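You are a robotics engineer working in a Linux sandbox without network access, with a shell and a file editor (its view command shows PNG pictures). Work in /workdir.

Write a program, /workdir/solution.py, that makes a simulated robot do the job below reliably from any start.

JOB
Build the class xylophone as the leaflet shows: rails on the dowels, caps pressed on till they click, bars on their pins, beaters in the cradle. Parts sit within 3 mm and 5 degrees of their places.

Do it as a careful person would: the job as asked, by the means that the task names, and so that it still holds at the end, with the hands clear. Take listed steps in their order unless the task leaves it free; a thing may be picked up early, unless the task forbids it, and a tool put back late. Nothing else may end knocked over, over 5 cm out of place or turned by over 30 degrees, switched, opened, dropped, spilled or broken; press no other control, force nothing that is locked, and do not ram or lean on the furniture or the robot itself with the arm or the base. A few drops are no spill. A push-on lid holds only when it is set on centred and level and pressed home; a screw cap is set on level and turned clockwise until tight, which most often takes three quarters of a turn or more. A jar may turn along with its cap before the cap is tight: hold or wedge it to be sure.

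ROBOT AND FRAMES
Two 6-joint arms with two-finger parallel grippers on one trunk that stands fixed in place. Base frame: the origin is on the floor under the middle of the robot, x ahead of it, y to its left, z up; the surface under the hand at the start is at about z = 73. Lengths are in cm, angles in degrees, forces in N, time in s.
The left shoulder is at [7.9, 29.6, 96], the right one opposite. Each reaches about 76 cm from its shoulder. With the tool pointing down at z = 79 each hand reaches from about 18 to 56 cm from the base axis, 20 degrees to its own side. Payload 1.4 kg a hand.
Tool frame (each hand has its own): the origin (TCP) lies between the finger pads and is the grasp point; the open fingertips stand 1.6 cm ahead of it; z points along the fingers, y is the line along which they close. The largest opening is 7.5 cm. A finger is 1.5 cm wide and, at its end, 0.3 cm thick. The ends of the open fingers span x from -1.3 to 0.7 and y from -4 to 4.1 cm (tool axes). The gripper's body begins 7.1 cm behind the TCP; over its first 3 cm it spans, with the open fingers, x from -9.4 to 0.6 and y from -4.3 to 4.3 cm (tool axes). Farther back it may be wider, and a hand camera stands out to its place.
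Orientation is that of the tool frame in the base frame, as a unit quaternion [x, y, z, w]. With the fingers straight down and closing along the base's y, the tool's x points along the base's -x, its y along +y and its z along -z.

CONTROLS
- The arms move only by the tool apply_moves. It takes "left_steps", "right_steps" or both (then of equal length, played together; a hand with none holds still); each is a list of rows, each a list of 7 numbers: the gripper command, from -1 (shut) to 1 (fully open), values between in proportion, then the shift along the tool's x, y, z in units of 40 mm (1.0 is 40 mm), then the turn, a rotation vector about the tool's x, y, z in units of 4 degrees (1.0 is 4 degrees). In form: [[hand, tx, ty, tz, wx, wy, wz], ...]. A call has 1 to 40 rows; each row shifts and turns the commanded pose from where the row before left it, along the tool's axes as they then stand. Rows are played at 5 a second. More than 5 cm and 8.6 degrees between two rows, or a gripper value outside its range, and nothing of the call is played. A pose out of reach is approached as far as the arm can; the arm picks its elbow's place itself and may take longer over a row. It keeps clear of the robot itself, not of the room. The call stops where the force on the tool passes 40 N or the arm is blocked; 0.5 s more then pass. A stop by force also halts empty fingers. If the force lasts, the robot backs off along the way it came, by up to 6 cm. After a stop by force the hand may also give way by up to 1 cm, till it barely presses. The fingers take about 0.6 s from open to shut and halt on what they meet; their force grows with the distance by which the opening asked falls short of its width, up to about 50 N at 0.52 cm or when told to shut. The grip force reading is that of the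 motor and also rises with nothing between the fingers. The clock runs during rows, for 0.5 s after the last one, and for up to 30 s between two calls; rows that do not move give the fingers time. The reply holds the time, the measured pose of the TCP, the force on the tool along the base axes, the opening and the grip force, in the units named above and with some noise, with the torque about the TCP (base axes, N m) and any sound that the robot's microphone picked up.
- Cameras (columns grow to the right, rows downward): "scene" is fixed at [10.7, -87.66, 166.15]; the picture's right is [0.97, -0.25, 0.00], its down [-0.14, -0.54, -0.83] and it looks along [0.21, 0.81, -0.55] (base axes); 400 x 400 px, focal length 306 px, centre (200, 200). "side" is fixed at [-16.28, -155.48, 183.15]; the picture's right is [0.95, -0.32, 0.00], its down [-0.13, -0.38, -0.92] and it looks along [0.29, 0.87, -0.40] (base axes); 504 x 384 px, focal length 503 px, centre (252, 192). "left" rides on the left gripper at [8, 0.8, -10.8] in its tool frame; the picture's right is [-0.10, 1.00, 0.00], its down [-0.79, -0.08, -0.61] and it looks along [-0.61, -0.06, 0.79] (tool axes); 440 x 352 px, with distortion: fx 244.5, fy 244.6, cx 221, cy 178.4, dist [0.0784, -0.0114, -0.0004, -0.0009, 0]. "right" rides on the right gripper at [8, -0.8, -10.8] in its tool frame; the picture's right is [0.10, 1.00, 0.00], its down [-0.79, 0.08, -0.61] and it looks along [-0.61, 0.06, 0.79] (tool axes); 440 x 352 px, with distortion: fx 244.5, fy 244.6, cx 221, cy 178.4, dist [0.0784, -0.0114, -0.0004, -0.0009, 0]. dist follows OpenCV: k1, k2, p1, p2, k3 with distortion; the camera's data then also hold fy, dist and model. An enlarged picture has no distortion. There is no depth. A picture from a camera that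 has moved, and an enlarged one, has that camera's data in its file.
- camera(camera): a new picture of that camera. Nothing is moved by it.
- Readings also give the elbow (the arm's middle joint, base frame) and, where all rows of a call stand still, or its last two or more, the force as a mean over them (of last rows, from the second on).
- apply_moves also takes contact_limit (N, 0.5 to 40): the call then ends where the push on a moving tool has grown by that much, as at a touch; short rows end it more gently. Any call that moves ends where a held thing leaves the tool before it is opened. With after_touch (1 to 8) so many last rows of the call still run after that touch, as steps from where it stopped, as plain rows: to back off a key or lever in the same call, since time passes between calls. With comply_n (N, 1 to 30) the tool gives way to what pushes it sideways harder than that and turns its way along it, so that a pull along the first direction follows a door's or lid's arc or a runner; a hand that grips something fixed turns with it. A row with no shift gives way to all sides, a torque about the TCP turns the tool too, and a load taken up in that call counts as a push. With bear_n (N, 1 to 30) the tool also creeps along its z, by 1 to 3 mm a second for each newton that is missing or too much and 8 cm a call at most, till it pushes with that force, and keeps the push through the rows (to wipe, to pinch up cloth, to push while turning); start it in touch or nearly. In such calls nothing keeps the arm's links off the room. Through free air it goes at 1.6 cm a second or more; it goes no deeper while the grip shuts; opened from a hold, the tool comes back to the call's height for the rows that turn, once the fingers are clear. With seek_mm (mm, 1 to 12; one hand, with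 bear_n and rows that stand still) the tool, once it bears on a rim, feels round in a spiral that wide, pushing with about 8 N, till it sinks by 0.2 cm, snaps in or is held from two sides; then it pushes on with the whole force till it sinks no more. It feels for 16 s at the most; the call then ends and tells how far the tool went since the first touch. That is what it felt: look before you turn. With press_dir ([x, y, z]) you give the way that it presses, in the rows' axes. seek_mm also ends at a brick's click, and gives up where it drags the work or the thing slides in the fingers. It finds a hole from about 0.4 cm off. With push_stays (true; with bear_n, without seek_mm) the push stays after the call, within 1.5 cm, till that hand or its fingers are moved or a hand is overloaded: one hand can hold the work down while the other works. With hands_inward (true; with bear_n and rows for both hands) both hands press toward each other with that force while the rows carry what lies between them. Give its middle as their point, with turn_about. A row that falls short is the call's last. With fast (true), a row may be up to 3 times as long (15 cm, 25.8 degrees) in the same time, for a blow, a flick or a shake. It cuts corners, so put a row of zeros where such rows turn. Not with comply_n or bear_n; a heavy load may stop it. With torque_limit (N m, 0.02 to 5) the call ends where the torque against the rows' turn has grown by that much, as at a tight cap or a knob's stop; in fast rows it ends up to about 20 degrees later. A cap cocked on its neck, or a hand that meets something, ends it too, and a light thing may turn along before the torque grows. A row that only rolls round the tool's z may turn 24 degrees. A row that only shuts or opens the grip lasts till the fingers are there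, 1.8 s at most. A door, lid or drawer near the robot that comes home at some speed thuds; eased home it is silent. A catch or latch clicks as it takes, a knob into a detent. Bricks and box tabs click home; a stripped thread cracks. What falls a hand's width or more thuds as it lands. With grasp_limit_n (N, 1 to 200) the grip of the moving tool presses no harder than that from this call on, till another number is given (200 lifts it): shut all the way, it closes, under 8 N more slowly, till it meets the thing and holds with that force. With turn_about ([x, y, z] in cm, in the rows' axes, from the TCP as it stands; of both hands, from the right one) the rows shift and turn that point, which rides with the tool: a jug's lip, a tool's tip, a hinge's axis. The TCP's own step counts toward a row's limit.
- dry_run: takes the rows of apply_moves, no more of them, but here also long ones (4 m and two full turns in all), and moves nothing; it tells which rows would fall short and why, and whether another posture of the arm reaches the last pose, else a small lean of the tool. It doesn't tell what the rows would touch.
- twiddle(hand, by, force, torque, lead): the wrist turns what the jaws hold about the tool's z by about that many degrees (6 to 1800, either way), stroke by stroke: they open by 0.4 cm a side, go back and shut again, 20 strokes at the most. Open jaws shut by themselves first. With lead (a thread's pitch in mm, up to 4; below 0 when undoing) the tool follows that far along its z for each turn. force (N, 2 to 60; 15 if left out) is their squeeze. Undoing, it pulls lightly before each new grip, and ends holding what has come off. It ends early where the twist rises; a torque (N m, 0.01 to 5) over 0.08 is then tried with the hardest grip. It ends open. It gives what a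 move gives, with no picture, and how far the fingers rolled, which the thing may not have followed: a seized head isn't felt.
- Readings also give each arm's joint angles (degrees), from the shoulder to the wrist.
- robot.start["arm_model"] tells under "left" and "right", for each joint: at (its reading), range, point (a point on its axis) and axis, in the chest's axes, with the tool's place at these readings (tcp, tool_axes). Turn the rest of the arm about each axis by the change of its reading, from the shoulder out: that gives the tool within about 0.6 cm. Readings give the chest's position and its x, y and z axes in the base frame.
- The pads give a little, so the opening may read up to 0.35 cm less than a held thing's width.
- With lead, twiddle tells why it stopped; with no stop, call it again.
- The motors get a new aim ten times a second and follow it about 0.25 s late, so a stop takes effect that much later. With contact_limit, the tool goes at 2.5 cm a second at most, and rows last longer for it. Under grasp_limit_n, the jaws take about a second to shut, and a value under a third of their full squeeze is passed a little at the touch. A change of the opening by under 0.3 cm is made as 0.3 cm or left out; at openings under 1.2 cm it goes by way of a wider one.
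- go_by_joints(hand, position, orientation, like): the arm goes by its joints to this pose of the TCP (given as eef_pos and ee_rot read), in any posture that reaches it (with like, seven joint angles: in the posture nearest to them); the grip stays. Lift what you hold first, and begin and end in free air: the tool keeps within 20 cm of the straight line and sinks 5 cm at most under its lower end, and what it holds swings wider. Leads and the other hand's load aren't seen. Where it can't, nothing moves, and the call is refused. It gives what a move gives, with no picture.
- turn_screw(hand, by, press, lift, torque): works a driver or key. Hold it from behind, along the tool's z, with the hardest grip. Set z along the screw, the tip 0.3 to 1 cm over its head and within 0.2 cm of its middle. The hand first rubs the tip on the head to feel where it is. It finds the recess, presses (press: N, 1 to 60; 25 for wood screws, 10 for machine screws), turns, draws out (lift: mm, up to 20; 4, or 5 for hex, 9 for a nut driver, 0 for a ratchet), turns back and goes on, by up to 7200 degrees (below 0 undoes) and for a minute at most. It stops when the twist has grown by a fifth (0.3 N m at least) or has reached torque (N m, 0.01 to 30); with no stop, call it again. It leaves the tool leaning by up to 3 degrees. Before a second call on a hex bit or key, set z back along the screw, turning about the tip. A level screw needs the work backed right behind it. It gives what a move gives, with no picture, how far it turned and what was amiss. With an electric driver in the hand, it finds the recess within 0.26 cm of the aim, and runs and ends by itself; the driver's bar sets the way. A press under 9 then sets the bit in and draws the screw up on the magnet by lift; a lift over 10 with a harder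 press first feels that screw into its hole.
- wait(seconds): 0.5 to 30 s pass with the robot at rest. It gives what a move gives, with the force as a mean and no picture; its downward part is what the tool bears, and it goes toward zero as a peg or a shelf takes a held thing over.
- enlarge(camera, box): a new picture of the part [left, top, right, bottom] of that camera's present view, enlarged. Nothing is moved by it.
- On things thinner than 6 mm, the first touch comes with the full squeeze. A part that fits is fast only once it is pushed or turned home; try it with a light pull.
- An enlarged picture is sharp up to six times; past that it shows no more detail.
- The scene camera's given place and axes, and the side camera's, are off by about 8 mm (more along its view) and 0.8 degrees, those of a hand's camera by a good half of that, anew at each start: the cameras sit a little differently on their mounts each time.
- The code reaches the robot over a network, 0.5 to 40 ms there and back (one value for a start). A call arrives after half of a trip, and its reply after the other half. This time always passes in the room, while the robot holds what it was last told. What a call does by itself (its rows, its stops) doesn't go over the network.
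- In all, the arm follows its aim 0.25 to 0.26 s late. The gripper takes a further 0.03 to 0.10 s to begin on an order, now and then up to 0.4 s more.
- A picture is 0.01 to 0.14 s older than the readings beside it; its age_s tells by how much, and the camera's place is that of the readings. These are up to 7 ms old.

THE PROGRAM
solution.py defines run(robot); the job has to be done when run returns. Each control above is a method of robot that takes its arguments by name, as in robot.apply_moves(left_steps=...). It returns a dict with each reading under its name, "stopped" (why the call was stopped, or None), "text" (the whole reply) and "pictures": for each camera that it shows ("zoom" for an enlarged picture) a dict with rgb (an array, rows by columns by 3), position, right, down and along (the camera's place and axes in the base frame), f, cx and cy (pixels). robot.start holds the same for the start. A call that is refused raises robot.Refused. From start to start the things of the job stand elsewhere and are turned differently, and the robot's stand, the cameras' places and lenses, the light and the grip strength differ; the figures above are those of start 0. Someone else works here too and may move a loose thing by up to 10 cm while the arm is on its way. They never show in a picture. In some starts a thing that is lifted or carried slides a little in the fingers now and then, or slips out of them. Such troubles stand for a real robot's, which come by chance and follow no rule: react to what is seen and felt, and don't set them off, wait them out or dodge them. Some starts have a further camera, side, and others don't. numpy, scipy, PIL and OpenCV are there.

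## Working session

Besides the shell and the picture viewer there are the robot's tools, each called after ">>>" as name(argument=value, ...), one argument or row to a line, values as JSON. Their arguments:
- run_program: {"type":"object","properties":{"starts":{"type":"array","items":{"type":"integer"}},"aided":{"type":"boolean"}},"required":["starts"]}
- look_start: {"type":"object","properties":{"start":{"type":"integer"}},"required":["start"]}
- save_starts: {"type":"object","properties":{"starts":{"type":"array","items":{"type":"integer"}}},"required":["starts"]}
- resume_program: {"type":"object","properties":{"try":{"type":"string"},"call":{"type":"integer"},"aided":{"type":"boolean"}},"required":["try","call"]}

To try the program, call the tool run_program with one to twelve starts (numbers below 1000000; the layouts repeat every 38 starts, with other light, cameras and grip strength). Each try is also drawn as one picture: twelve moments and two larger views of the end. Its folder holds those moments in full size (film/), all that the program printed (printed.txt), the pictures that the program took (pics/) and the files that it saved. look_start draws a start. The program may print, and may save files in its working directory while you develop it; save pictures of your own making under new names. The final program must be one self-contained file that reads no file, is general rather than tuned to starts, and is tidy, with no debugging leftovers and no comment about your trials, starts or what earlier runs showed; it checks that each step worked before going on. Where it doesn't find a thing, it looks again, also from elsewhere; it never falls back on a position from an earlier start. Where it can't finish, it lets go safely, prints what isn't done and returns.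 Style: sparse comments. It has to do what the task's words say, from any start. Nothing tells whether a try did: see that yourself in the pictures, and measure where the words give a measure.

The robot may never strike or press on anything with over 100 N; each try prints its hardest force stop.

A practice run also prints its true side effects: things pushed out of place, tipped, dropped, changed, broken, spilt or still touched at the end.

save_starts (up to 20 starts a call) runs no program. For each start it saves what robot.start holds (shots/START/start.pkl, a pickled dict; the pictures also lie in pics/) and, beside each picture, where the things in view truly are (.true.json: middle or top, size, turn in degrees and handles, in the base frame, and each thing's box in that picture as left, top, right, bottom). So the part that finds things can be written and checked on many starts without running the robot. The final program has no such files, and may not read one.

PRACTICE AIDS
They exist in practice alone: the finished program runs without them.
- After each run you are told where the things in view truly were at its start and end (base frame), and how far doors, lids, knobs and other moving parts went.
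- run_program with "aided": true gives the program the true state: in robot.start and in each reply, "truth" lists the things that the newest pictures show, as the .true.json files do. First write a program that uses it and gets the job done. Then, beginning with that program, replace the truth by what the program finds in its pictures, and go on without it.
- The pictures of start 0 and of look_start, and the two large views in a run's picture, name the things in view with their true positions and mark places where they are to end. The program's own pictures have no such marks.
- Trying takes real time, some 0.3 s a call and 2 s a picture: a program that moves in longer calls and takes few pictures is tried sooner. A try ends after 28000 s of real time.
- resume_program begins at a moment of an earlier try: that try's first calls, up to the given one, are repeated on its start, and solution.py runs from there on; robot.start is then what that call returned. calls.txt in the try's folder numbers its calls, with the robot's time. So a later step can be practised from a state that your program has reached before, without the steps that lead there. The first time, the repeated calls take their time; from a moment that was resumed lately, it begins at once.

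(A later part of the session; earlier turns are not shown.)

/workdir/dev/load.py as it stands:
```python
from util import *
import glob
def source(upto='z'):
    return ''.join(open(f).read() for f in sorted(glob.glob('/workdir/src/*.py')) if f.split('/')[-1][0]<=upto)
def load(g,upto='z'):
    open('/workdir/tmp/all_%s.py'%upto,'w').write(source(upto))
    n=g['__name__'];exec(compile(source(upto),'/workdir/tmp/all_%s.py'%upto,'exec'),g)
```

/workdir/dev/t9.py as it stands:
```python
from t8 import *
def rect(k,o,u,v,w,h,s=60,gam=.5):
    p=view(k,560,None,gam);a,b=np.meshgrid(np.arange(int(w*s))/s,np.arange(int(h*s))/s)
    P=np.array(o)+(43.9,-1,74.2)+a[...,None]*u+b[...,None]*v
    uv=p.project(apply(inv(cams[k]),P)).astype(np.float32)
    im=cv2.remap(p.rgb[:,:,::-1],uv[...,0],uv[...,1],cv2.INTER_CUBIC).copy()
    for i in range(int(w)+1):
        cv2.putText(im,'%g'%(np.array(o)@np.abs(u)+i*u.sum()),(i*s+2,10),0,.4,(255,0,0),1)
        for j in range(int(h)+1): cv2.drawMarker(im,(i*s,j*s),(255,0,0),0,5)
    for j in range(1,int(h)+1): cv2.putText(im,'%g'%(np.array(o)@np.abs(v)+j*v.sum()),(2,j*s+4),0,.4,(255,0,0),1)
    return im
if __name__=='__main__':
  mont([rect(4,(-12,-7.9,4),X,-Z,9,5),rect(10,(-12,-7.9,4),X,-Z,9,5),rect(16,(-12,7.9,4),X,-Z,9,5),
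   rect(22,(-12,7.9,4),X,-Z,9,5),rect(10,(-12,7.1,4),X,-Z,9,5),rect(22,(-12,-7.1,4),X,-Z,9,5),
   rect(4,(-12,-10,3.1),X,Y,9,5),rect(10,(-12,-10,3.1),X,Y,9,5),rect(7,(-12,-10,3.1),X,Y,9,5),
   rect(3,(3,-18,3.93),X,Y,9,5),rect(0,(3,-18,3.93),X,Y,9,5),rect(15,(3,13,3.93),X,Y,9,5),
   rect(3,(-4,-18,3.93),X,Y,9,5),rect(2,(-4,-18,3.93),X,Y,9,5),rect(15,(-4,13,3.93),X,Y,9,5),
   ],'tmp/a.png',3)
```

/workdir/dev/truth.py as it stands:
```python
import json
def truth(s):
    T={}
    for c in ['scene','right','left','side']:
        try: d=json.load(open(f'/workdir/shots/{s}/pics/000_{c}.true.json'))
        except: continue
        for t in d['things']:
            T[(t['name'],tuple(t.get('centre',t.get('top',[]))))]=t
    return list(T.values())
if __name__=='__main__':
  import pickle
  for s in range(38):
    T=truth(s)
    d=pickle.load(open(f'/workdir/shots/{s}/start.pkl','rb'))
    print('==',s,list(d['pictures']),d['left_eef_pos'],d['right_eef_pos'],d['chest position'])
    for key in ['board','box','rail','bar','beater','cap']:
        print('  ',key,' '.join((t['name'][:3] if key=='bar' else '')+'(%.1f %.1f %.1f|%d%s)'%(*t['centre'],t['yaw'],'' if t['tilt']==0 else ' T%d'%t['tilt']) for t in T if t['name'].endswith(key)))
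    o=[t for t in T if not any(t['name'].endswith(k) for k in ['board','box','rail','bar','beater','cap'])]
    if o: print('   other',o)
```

```bash
cd /workdir; python3 dev/truth.py | cut -c1-260 | head -150; ls runs; ls runs/010_start44 runs/010_start44/film | head -40
```

```text
== 0 ['scene', 'right', 'left', 'side'] [32.17, 23.03, 102.34] [25.61, -9.22, 99.97] [0.01, 0.0, 95.99]
   board 
   box 
   rail (22.5 14.3 75.6|98 T20) (29.3 -1.0 75.7|-90)
   bar red(46.7 -26.6 74.7|-90) ora(46.7 29.5 74.7|-90) yel(46.7 -36.4 74.7|-90) gre(46.7 19.7 74.7|-90) tea(46.7 -21.7 74.7|-90) blu(47.9 33.9 74.7|93) pur(46.7 -31.5 74.7|-90) pin(45.1 24.3 74.7|84)
   beater (44.9 39.2 76.1|91 T90) (44.8 -41.2 76.1|91 T90)
   cap (30.7 23.9 75.0|81) (29.4 27.0 75.0|-72) (28.0 -26.1 75.0|169) (33.0 -37.4 75.0|25)
== 1 ['scene', 'right', 'left', 'side'] [27.25, 44.87, 96.23] [29.48, -15.55, 101.68] [0.02, 0.0, 96.01]
   board (49.6 -11.0 74.8|-90)
   box 
   rail (35.3 -11.0 75.7|-90) (39.3 -11.0 75.7|-90)
   bar red(56.7 -36.6 74.7|-90) ora(56.7 19.5 74.7|-90) yel(56.7 -46.4 74.7|-90) gre(37.6 21.4 74.7|91) tea(56.7 -31.7 74.7|-90) blu(56.7 24.4 74.7|-90) pur(40.9 -42.2 74.7|-31) pin(56.7 14.6 74.7|-90)
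   beater (54.9 29.2 76.1|90 T90) (54.8 -51.2 76.1|90 T90)
   cap (45.1 25.3 75.0|-124) (34.5 10.5 75.0|-150) (31.4 -27.6 73.8|-102)
== 2 ['scene', 'right', 'left', 'side'] [35.05, 18.22, 96.52] [31.04, -11.97, 96.48] [0.01, 0.02, 96.02]
   board 
   box 
   rail (35.3 -1.0 75.7|-90) (39.3 -1.0 75.7|-90)
   bar red(56.7 -26.6 74.7|-90) ora(51.3 28.8 74.7|89) yel(56.7 -36.4 74.7|-90) gre(56.7 19.7 74.7|-90) tea(60.3 -22.4 74.7|91) blu(56.7 34.4 74.7|-90) pur(56.7 -31.5 74.7|-90) pin(50.9 23.8 74.7|-86)
   beater (54.9 39.2 76.1|91 T90) (54.8 -41.2 76.1|91 T90)
   cap (37.2 19.8 75.0|145) (42.4 24.8 75.0|105) (44.4 -35.1 75.0|-9) (47.5 -32.0 75.0|-96)
== 3 ['scene', 'right', 'left', 'side'] [30.44, 13.46, 98.54] [30.82, -12.68, 96.55] [-0.01, -0.01, 96.01]
   board 
   box 
   rail (25.3 -6.0 75.7|-90) (29.3 -6.0 75.7|-90)
   bar red(38.3 -30.6 74.7|90) ora(46.7 24.5 74.7|-90) yel(47.1 -39.3 74.7|-110) gre(46.7 14.7 74.7|-90) tea(46.7 -26.7 74.7|-90) blu(46.7 29.4 74.7|-90) pur(30.7 -41.3 74.7|-6) pin(46.7 19.6 74.7|-90)
   beater (44.9 34.2 76.1|91 T90) (44.8 -46.2 76.1|91 T90)
   cap (29.1 27.0 75.0|144) (37.7 29.4 75.0|-103) (25.7 -30.7 75.0|47) (34.7 -38.6 75.0|-180)
== 4 ['scene', 'right', 'left', 'side'] [27.2, 3.3, 98.55] [34.21, -19.66, 96.48] [0.0, -0.0, 96.02]
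   board (39.6 -11.0 74.8|-90)
   box (43.9 -11.0 77.3|-90)
   rail (25.3 -11.0 75.7|-90) (29.5 -6.5 75.7|-91)
   bar red(46.7 -36.6 74.7|-90) ora(37.4 18.6 74.7|91) yel(51.1 -46.4 74.7|-91) gre(46.7 9.7 74.7|-90) tea(46.7 -31.7 74.7|-90) blu(46.7 24.4 74.7|-90) pur(29.8 -42.2 74.7|-111) pin(46.7 14.6 74.7|-90)
   beater (44.9 29.2 76.1|91 T90) (44.8 -51.2 76.1|91 T90)
   cap (24.7 15.4 75.0|-40) (36.9 25.6 75.0|-146)
== 5 ['scene', 'right', 'left', 'side'] [29.6, 26.27, 101.27] [26.75, -5.67, 96.43] [-0.01, 0.0, 95.99]
   board 
   box 
   rail (25.3 4.0 75.7|-90) (29.3 4.0 75.7|-90)
   bar red(46.7 -21.6 74.7|-90) ora(46.7 34.5 74.7|-90) yel(46.7 -31.4 74.7|-90) gre(46.7 24.7 74.7|-90) tea(41.8 -16.2 74.7|-93) blu(46.7 39.4 74.7|-90) pur(46.7 -26.5 74.7|-90) pin(26.6 35.1 74.7|-96)
   beater (44.9 44.2 76.1|91 T90) (44.8 -36.2 76.1|91 T90)
   cap (37.1 30.8 75.0|127) (32.1 42.8 75.0|-178) (29.2 -30.6 75.0|-4) (34.4 -27.3 75.0|-3)
== 6 ['scene', 'right', 'left', 'side'] [32.81, 21.89, 99.58] [26.93, -3.86, 96.52] [0.0, -0.01, 96.0]
   board (39.6 4.0 74.8|-90)
   box 
   rail (25.3 4.0 75.7|-90) (29.3 4.0 75.7|-90)
   bar red(46.7 -21.6 74.7|-90) ora(46.7 34.5 74.7|-90) yel(46.7 -31.4 74.7|-90) gre(46.7 24.7 74.7|-90) tea(46.7 -16.7 74.7|-90) blu(46.7 39.4 74.7|-90) pur(46.7 -26.5 74.7|-90) pin(46.7 29.6 74.7|-90)
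   beater (44.9 44.2 76.1|91 T90) (44.8 -36.2 76.1|91 T90)
   cap (29.7 26.1 75.0|5) (23.4 -16.3 75.0|7) (33.6 -30.4 75.0|11)
== 7 ['scene', 'right', 'left', 'side'] [27.05, 45.15, 101.61] [33.93, -19.4, 96.44] [-0.0, 0.01, 95.99]
   board 
   box 
   rail (35.3 -6.0 75.7|-90) (39.3 -6.0 75.7|-90)
   bar red(56.7 -31.6 74.7|-90) ora(56.7 24.5 74.7|-90) yel(56.7 -41.4 74.7|-90) gre(56.7 14.7 74.7|-90) tea(58.4 -27.2 74.7|-87) blu(56.7 29.4 74.7|-90) pur(56.7 -36.5 74.7|-90) pin(56.7 19.6 74.7|-90)
   beater (54.9 34.2 76.1|91 T90) (54.8 -46.2 76.1|91 T90)
   cap (41.4 19.3 75.0|-45) (36.9 20.1 75.0|-86) (32.2 -21.6 73.8|-80) (40.8 -41.4 75.0|67)
== 8 ['scene', 'right', 'left', 'side'] [29.39, 15.98, 98.95] [26.74, -6.05, 96.49] [-0.0, 0.01, 96.01]
   board 
   box 
   rail (25.3 -1.0 75.7|-90) (29.3 -1.0 75.7|-90)
   bar red(46.7 -26.6 74.7|-90) ora(46.7 29.5 74.7|-90) yel(46.7 -36.4 74.7|-90) gre(46.7 19.7 74.7|-90) tea(46.7 -21.7 74.7|-90) blu(46.7 34.4 74.7|-90) pur(46.7 -31.5 74.7|-90) pin(29.0 23.1 74.7|-30)
   beater (44.9 39.2 76.1|91 T90) (44.9 -41.2 76.1|91 T90)
   cap (30.3 35.2 75.0|80) (21.5 6.4 73.8|99) (22.2 -18.6 73.8|75) (28.8 -27.0 75.0|66)
== 9 ['scene', 'right', 'left', 'side'] [30.89, 13.14, 96.44] [34.91, -18.65, 96.45] [0.0, 0.0, 96.0]
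   board 
   box 
   rail (30.3 -6.0 75.7|-90) (34.3 -6.0 75.7|-90)
   bar red(51.7 -31.6 74.7|-90) ora(51.7 24.5 74.7|-90) yel(51.7 -41.4 74.7|-90) gre(51.7 14.7 74.7|-90) tea(51.7 -26.7 74.7|-90) blu(51.7 29.4 74.7|-90) pur(51.7 -36.5 74.7|-90) pin(51.7 19.6 74.7|-90)
   beater (49.9 34.2 76.1|91 T90) (49.8 -46.2 76.1|91 T90)
   cap (41.6 29.9 75.0|-52) (42.4 20.0 75.0|-72) (40.4 -34.6 75.0|-43) (35.0 -41.8 75.0|180)
== 10 ['scene', 'right', 'left', 'side'] [34.82, 19.1, 96.45] [30.9, -12.36, 99.95] [-0.0, -0.02, 95.97]
   board (34.6 -1.0 74.8|-90)
   box (38.9 -1.0 77.3|-90)
   rail (20.3 -1.0 75.7|-90) (24.3 -1.0 75.7|-90)
   bar red(41.7 -26.6 74.7|-90) ora(41.7 29.5 74.7|-90) yel(41.7 -36.4 74.7|-90) gre(41.7 19.7 74.7|-90) tea(41.7 -21.7 74.7|-90) blu(41.7 34.4 74.7|-90) pur(41.7 -31.5 74.7|-90) pin(41.7 24.6 74.7|-90)
   beater (39.9 39.2 76.1|91 T90) (39.8 -41.2 76.1|91 T90)
   cap (30.3 33.5 75.0|170) (31.0 -36.8 75.0|-164)
== 11 ['scene', 'right', 'left', 'side'] [30.95, 12.3, 96.45] [30.22, -13.99, 96.45] [-0.03, -0.01, 96.01]
   board 
   box 
   rail (30.3 -1.0 75.7|-90) (34.3 -1.0 75.7|-90)
   bar red(51.7 -26.6 74.7|-90) ora(51.7 29.5 74.7|-90) yel(51.7 -36.4 74.7|-90) gre(51.7 19.7 74.7|-90) tea(51.7 -21.7 74.7|-90) blu(51.7 34.4 74.7|-90) pur(51.7 -31.5 74.7|-90) pin(39.0 23.3 74.7|165)
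   beater (49.9 39.2 76.1|91 T90) (49.8 -41.2 76.1|91 T90)
   cap (27.2 -3.1 73.8|-178) (33.1 32.9 75.0|3) (35.8 -31.8 75.0|87) (28.5 -25.9 75.0|-168)
== 12 ['scene', 'right', 'left', 'side'] [32.24, 23.03, 96.45] [31.95, -10.11, 96.46] [0.01, 0.01, 96.02]
   board (39.6 -1.0 74.8|-90)
   box (43.9 -1.0 77.3|-90)
   rail (25.3 -1.0 75.7|-90) (29.1 13.9 75.7|-89)
   bar red(46.7 -26.6 74.7|-90) ora(46.7 29.5 74.7|-90) yel(46.7 -36.4 74.7|-90) gre(46.7 19.7 74.7|-90) tea(46.7 -21.7 74.7|-90) blu(46.7 34.4 74.7|-90) pur(32.1 -32.0 74.7|-95) pin(46.7 24.6 74.7|-90)
   beater (44.9 39.2 76.1|91 T90) (44.8 -41.2 76.1|91 T90)
   cap (31.9 37.5 75.0|-96) (31.5 -27.0 75.0|-114)
== 13 ['scene', 'right', 'left', 'side'] [26.87, 4.65, 96.57] [30.79, -24.68, 99.8] [-0.01, -0.0, 95.99]
   board 
   box 
   rail (19.7 -16.4 73.4|-90 T135) (27.5 -5.0 75.7|-95)
   bar red(46.7 -36.6 74.7|-90) ora(46.7 19.5 74.7|-90) yel(46.7 -46.4 74.7|-90) gre(46.7 9.7 74.7|-90) tea(30.2 -44.4 74.7|89) blu(46.7 24.4 74.7|-90) pur(46.7 -41.5 74.7|-90) pin(46.7 14.6 74.7|-90)
   beater (44.9 29.2 76.1|91 T90) (44.8 -51.2 76.1|91 T90)
   cap (32.1 20.6 75.0|-45) (31.2 24.5 75.0|10) (29.0 -31.5 75.0|54) (29.5 -35.7 75.0|66)
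== 14 ['scene', 'right', 'left', 'side'] [31.97, 9.32, 96.52] [30.91, -12.6, 96.48] [-0.0, -0.01, 96.0]
   board 
   box 
   rail (35.3 -6.0 75.7|-90) (39.3 -6.0 75.7|-90)
   bar red(56.1 -32.3 74.7|85) ora(56.7 24.5 74.7|-90) yel(56.7 -41.4 74.7|-90) gre(56.7 14.7 74.7|-90) tea(56.7 -26.7 74.7|-90) blu(56.7 29.4 74.7|-90) pur(37.2 -36.9 74.7|19) pin(56.7 19.6 74.7|-90)
   beater (54.9 34.2 76.1|91 T90) (54.8 -46.2 76.1|91 T90)
   cap (46.0 15.3 75.0|109) (39.2 23.6 75.0|115) (44.4 -37.9 75.0|-35) (64.3 -50.2 73.8|153)
== 15 ['scene', 'right', 'left', 'side'] [31.23, 12.27, 96.43] [31.4, -11.44, 96.43] [0.0, 0.01, 96.0]
   board 
   box 
   rail (30.3 -6.0 75.7|-90) (34.3 -6.0 75.7|-90)
   bar red(51.7 -31.6 74.7|-90) ora(51.7 24.5 74.7|-90) yel(51.7 -41.4 74.7|-90) gre(54.7 14.8 74.7|-88) tea(51.7 -26.7 74.7|-90) blu(38.8 23.3 74.7|5) pur(51.7 -36.5 74.7|-90) pin(58.3 28.7 74.7|-88)
   beater (49.9 34.2 76.1|91 T90) (49.8 -46.2 76.1|91 T90)
   cap (33.6 14.4 75.0|-132) (41.5 14.0 75.0|145) (35.7 -42.5 75.0|-158) (41.1 -25.7 75.0|-167)
== 16 ['scene', 'right', 'left', 'side'] [27.82, 43.86, 100.82] [24.42, -48.35, 96.22] [0.01, -0.0, 96.01]
   board 
   box 
   rail (33.7 -17.3 75.7|-91) (39.3 -11.0 75.7|-90)
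   bar red(56.7 -36.6 74.7|-90) ora(34.5 15.7 74.7|179) yel(56.7 -46.4 74.7|-90) gre(56.7 9.7 74.7|-90) tea(56.7 -31.7 74.7|-90) blu(56.7 24.4 74.7|-90) pur(56.7 -41.5 74.7|-90) pin(54.5 16.3 74.7|87)
   beater (54.9 29.2 76.1|90 T90) (54.8 -51.2 76.1|90 T90)
   cap (45.7 18.6 75.0|143) (33.7 -36.7 75.0|-23)
== 17 ['scene', 'right', 'left', 'side'] [29.91, 39.99, 96.23] [28.34, -27.33, 96.38] [-0.0, 0.0, 96.0]
   board (44.6 -16.0 74.8|-90)
   box (48.9 -16.0 77.3|-90)
   rail (30.3 -16.0 75.7|-90) (34.3 -16.0 75.7|-90)
   bar red(51.7 -41.6 74.7|-90) ora(35.7 15.7 74.7|111) yel(51.7 -51.4 74.7|-90) gre(51.7 4.7 74.7|-90) tea(51.7 -36.7 74.7|-90) blu(57.4 18.9 74.7|-91) pur(51.7 -46.5 74.7|-90) pin(51.7 9.6 74.7|-90)
   beater (49.9 24.2 76.1|91 T90) (49.8 -56.2 76.1|91 T90)
   cap (26.5 -32.9 73.8|-82) (34.9 -41.8 75.0|-91)
== 18 ['scene', 'right', 'left', 'side'] [30.37, 13.62, 96.49] [30.57, -13.01, 96.43] [0.03, 0.0, 95.99]
   board 
   box 
   rail (29.5 3.4 75.7|-85) (34.3 -6.0 75.7|-90)
   bar red(51.7 -31.6 74.7|-90) ora(49.1 24.0 74.7|94) yel(51.7 -41.4 74.7|-90) gre(51.7 14.7 74.7|-90) tea(34.4 -33.8 74.7|-85) blu(57.3 29.6 74.7|83) pur(59.0 -36.4 74.7|100) pin(51.7 19.6 74.7|-90)
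   beater (49.9 34.2 76.1|91 T90) (49.8 -46.2 76.1|91 T90)
   cap (37.8 24.1 75.0|122) (38.9 30.6 75.0|113) (33.0 -27.4 75.0|-56) (57.0 -50.1 73.8|30)
== 19 ['scene', 'right', 'left', 'side'] [27.8, 44.16, 102.03] [24.21, -47.83, 99.67] [0.0, 0.02, 95.98]
   board 
   box 
   rail (35.3 -11.0 75.7|-90) (39.3 -11.0 75.7|-90)
   bar red(56.7 -36.6 74.7|-90) ora(56.7 19.5 74.7|-90) yel(56.7 -46.4 74.7|-90) gre(56.7 9.7 74.7|-90) tea(56.7 -31.7 74.7|-90) blu(56.7 24.4 74.7|-90) pur(56.7 -41.5 74.7|-90) pin(56.7 14.6 74.7|-90)
   beater (54.9 29.2 76.1|91 T90) (54.8 -51.2 76.1|91 T90)
   cap (47.7 24.2 75.0|164) (37.8 20.9 75.0|-88) (44.4 -46.6 75.0|142) (67.9 -42.2 73.8|140 T88)
== 20 ['scene', 'right', 'left', 'side'] [34.23, 19.62, 96.5] [31.7, -9.26, 96.55] [-0.0, 0.01, 96.02]
   board (39.6 -1.0 74.8|-90)
   box 
   rail (25.3 -1.0 75.7|-90) (29.3 -1.0 75.7|-90)
   bar red(46.7 -26.6 74.7|-90) ora(26.5 29.8 74.7|23) yel(46.7 -36.4 74.7|-90) gre(46.7 19.7 74.7|-90) tea(46.7 -21.7 74.7|-90) blu(46.7 34.4 74.7|-90) pur(25.6 -28.7 74.7|-146) pin(42.5 26.7 74.7|74)
   beater (44.9 39.2 76.1|91 T90) (44.9 -41.2 76.1|91 T90)
   cap (33.7 34.7 75.0|-178) (32.2 -20.3 75.0|-60) (49.5 -32.8 75.0|-155)
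== 21 ['scene', 'right', 'left', 'side'] [27.21, 3.39, 96.5] [31.07, -24.21, 99.64] [-0.0, -0.03, 95.99]
   board 
   box 
003_start1
004_start0
005_start10
006_start10
007_start0
008_start39
008_start44
008_start47
009_start39
009_start44
009_start47
010_start44
runs/010_start44:
calls.txt
film
film.png
pics
printed.txt
solution.py
survey.pkl

runs/010_start44/film:
00_0s.png
01_19s.png
02_42s.png
03_59s.png
04_76s.png
05_93s.png
06_117s.png
07_137s.png
08_161s.png
09_192s.png
10_241s.png
11_276s.png
```

View /workdir/start0/pics/000_scene.png

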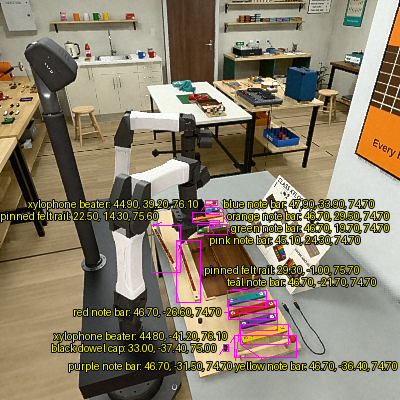

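View /workdir/runs/010_start44/film.png

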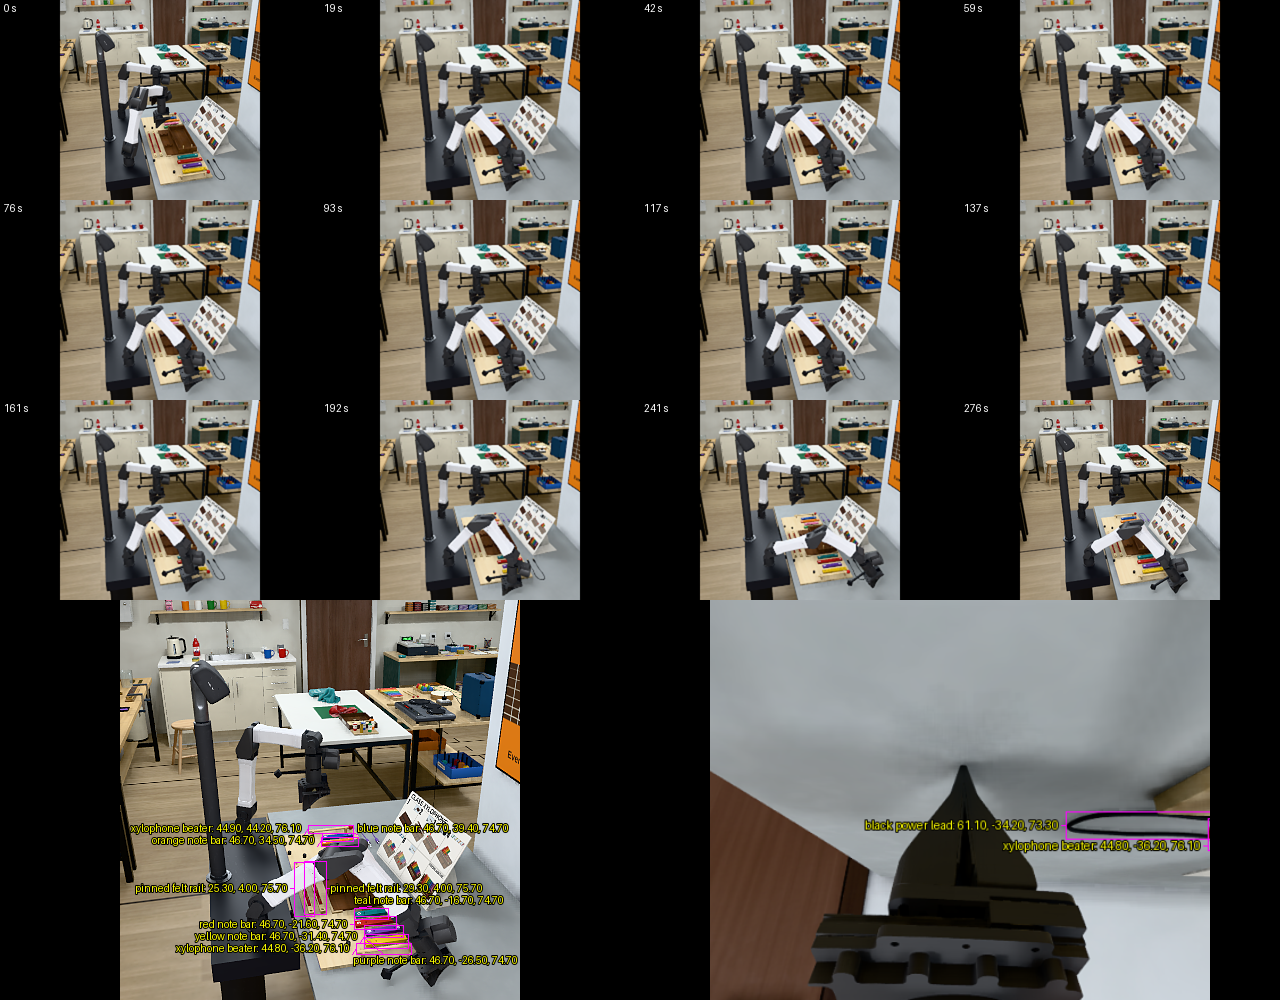

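```bash
cd /workdir; python3 dev/t15.py | tail -20; python3 - <<'E'
import sys;sys.path.insert(0,'dev')
from util import *
S=pickle.load(open('runs/010_start44/survey.pkl','rb'));print(S.keys())
for k,v in S.items():
    print(k,type(v),len(v) if hasattr(v,'__len__') else v)
E
cat dev/t19.py; tail -50 solution.py
```

```text
pose 0.88 335 t=0.2 [-0.12  0.48 -0.32] [0.54 1.25 0.24] [0.017 0.023 0.018] [0.057 0.126 0.056]
pose 0.84 683 t=0.3 [-0.16 -0.05  0.07] [-0.87  0.34 -0.08] [0.028 0.016 0.019] [0.069 0.076 0.044]
pose 0.84 719 t=0.3 [-0.14  0.48 -0.34] [0.66 1.25 0.26] [0.01  0.02  0.018] [0.036 0.079 0.036]
pose 0.79 535 t=0.3 [-0.27  0.24 -0.14] [ 0.27  0.78 -0.01] [0.032 0.037 0.046] [0.125 0.168 0.046]
back0+1 0.86 574 t=0.2 [-0.12  0.33 -0.06] [-0.29  0.76  0.31] [0.026 0.019 0.017] [0.07  0.116 0.039]
back0-1 0.87 626 t=0.2 [-0.25  0.12 -0.05] [-0.29  0.79 -0.11] [0.025 0.02  0.017] [0.083 0.116 0.036]
back1+1 0.87 630 t=0.2 [-0.23  0.18 -0.11] [-0.26  0.84 -0.03] [0.024 0.019 0.016] [0.084 0.12  0.034]
back1-1 0.88 611 t=0.2 [-0.25  0.14 -0.05] [-0.32  0.78  0.01] [0.025 0.019 0.017] [0.077 0.112 0.037]
back2+1 0.88 624 t=0.3 [-0.22  0.24 -0.06] [-0.32  0.8   0.08] [0.025 0.02  0.017] [0.079 0.115 0.036]
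back2-1 0.87 541 t=0.2 [-0.2   0.22 -0.09] [-0.33  0.75  0.1 ] [0.027 0.02  0.018] [0.081 0.119 0.04 ]
back3+1 0.87 605 t=0.2 [-0.22  0.27 -0.07] [-0.34  0.81  0.14] [0.025 0.019 0.017] [0.077 0.114 0.037]
back3-1 0.87 542 t=0.2 [-0.2   0.26 -0.08] [-0.34  0.83  0.16] [0.026 0.019 0.017] [0.077 0.116 0.04 ]
back4+1 0.87 589 t=0.2 [-0.2   0.24 -0.07] [-0.39  0.87  0.21] [0.026 0.019 0.017] [0.078 0.114 0.038]
back4-1 0.88 577 t=0.2 [-0.21  0.22 -0.07] [-0.28  0.76  0.11] [0.026 0.019 0.017] [0.077 0.116 0.039]
back5+1 0.87 579 t=0.2 [-0.22  0.25 -0.11] [-0.27  0.77  0.08] [0.026 0.02  0.017] [0.082 0.116 0.038]
back5-1 0.87 596 t=0.2 [-0.2   0.23 -0.07] [-0.24  0.83  0.15] [0.025 0.018 0.016] [0.073 0.114 0.038]
009_start47 right he [  8.214  -0.522 -10.908] 0.7978369384359401
009_start47 left he [  7.624   1.211 -10.521] 0.8489722966934764
009_start39 right he [  8.167  -0.966 -10.35 ] 0.8986254295532645
009_start39 left he [  7.546   0.874 -10.569] 0.9251101321585903
dict_keys(['R'])
R <class 'list'> 260
from t9 import *
def r2(k,o,u,v,w,h,s=14):
    p=Picture([P for P in D if P['tag']=='box%d'%k][0]);a,b=np.meshgrid(np.arange(int(w*s))/s,np.arange(int(h*s))/s)
    P=np.array(o)+(43.9,-1,74.2)+a[...,None]*u+b[...,None]*v
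    uv=p.project(apply(inv(cams[k]),P)).astype(np.float32)
    im=cv2.remap(p.rgb[:,:,::-1],uv[...,0],uv[...,1],cv2.INTER_CUBIC).copy()
    for i in range(0,w,5):
        for j in range(0,h,5): cv2.drawMarker(im,(i*s,j*s),(255,0,0),0,7)
    return im
out=[r2(k,(10,-25,-1.2),Y,X,50,15) for k in (0,12)]
for lean in (20,35):
  v=np.array([np.sin(lean*DEG),0,np.cos(lean*DEG)])
  out+=[r2(k,(17.5,-25,-1.2),Y,v,50,30) for k in (1,13)]
mont(out,'tmp/a.png',2)
    def line(s,T,step=2.,**k):
        d=diff(T,s.cmd);n=int(max(1,np.ceil(np.linalg.norm(d[:3])/step),np.ceil(np.linalg.norm(d[3:])/DEG/7)))
        return s.play([nudged(s.cmd,d*i/n) for i in range(1,n+1)],**k)
    def grip(s,g,**k):
        s.g=g;return s.play([s.cmd],hold=0,**k)
    def show(s,tag=''):
        print(tag,s.h,'t=%.1f'%s.r['time'],s.T[:3,3],'err',(s.q-ik(s.side,s.cmd))/DEG,'F',s.F,'gap',s.gap)
    def pic(s,box=(0,0,440,352),tag='',cam=None):
        r=s.robot.enlarge(camera=cam or s.h,box=[float(b) for b in box])
        P=dict(r['pictures']['zoom']);P.update(hand=s.h,cam=cam or s.h,T=s.T,q=s.q,gap=s.gap,box=box,tag=tag,truth=r.get('truth'),cmd=s.cmd)
        s.log.append(P);return P
    def fixed(s,cam,P,half,tag=''):
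        c=s.robot.start['pictures'][cam];d=np.array(P)-c['position'];z=d@c['along'];u=c['cx']+c['f']*d@c['right']/z;v=c['cy']+c['f']*d@c['down']/z;r=c['f']*half/z
        return s.pic([u-r,v-r,u+r,v+r],tag,cam)

def run(robot):
    R=A(robot,'right');a=R;s=-1
    def brief(r): return {k:v for k,v in r.items() if k not in('pictures','text','truth') and not k.startswith(('left','chest'))}
    T=tool([34,-52,84],0,15*DEG);R.go(tool([30,-45,95]));R.go(T)
    print('enlarge',brief(robot.enlarge(camera='right',box=[0,0,440,352])))
    print('dry ok',robot.dry_run(right_steps=[[1,0,0,-.5,0,0,0]]))
    print('dry bad',robot.dry_run(right_steps=[[1,0,0,-.5,0,0,0],[1,0,0,-5,0,0,0],[1,0,0,-10,0,0,0]]))
    print('dry self',robot.dry_run(right_steps=[[1,0,5,-2,0,0,0],[1,4,0,0,0,0,0]]))
    q=ik(s,T)
    for j in (0,1,2,3):
        for d in (3,-3):
            a.goq(q-np.eye(6)[j]*d*DEG);a.goq(q);q0=a.q.copy();L=[]
            for w in (1,4):
                a.take(robot.wait(seconds=w));L.append((a.q-q0)[j]/DEG)
            print('j',j,d,'lag',(q-q0)/DEG,'creep',np.array(L))
            L=[]
            for k in list(range(1,7))+list(range(5,-10,-1)):
                a.goq(q+np.eye(6)[j]*np.sign(d)*k*.1*DEG*(1.5 if j in(1,2) else 1),hold=0);L.append((a.q-q0)[j]/DEG)
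            print('   steps',np.array(L))
    a.grip(-1)
    for p,th in (((33,-52),0),((52,-52),30),((62,-52),35)):
        T=tool([*p,77],0,th*DEG);a.go(shifted(T,Z*8));a.line(T);a.moves.append('press')
        for k in range(30):
            r=a.line(shifted(a.cmd,-Z*.4),hold=2);a.show('press');print('   ',r.get('right_mean force'),r['right_moment'])
            if a.F[2]>20 or r['stopped']: break
        a.line(shifted(T,Z*2));a.show('up')
    T=tool([52,-52,77],0,30*DEG);a.go(T)
    r=a.line(shifted(T,-Z*6),step=.3,hold=0,contact_limit=5);a.show('touch');print(r['text'][:200],brief(r))
    a.line(shifted(a.cmd,Z*3));a.show('after')
    r=robot.go_by_joints(hand='right',position=list(T[:3,3]),orientation=list(Rotation.from_matrix(T[:3,:3]).as_quat()));a.take(r);a.cmd=T;a.show('gbj')
    a.line(shifted(T,-Z*2.2));a.show('near')
    r=a.play([a.cmd]*8,bear_n=20,press_dir=list(-a.cmd[2,:3]));a.show('bear');print(brief(r),r['text'][-400:])
    a.play([a.cmd]*2);a.show('rest')
    a.line(shifted(a.cmd,Z*4));a.show('after')
    pickle.dump(dict(R=R.moves),open('survey.pkl','wb'))
```

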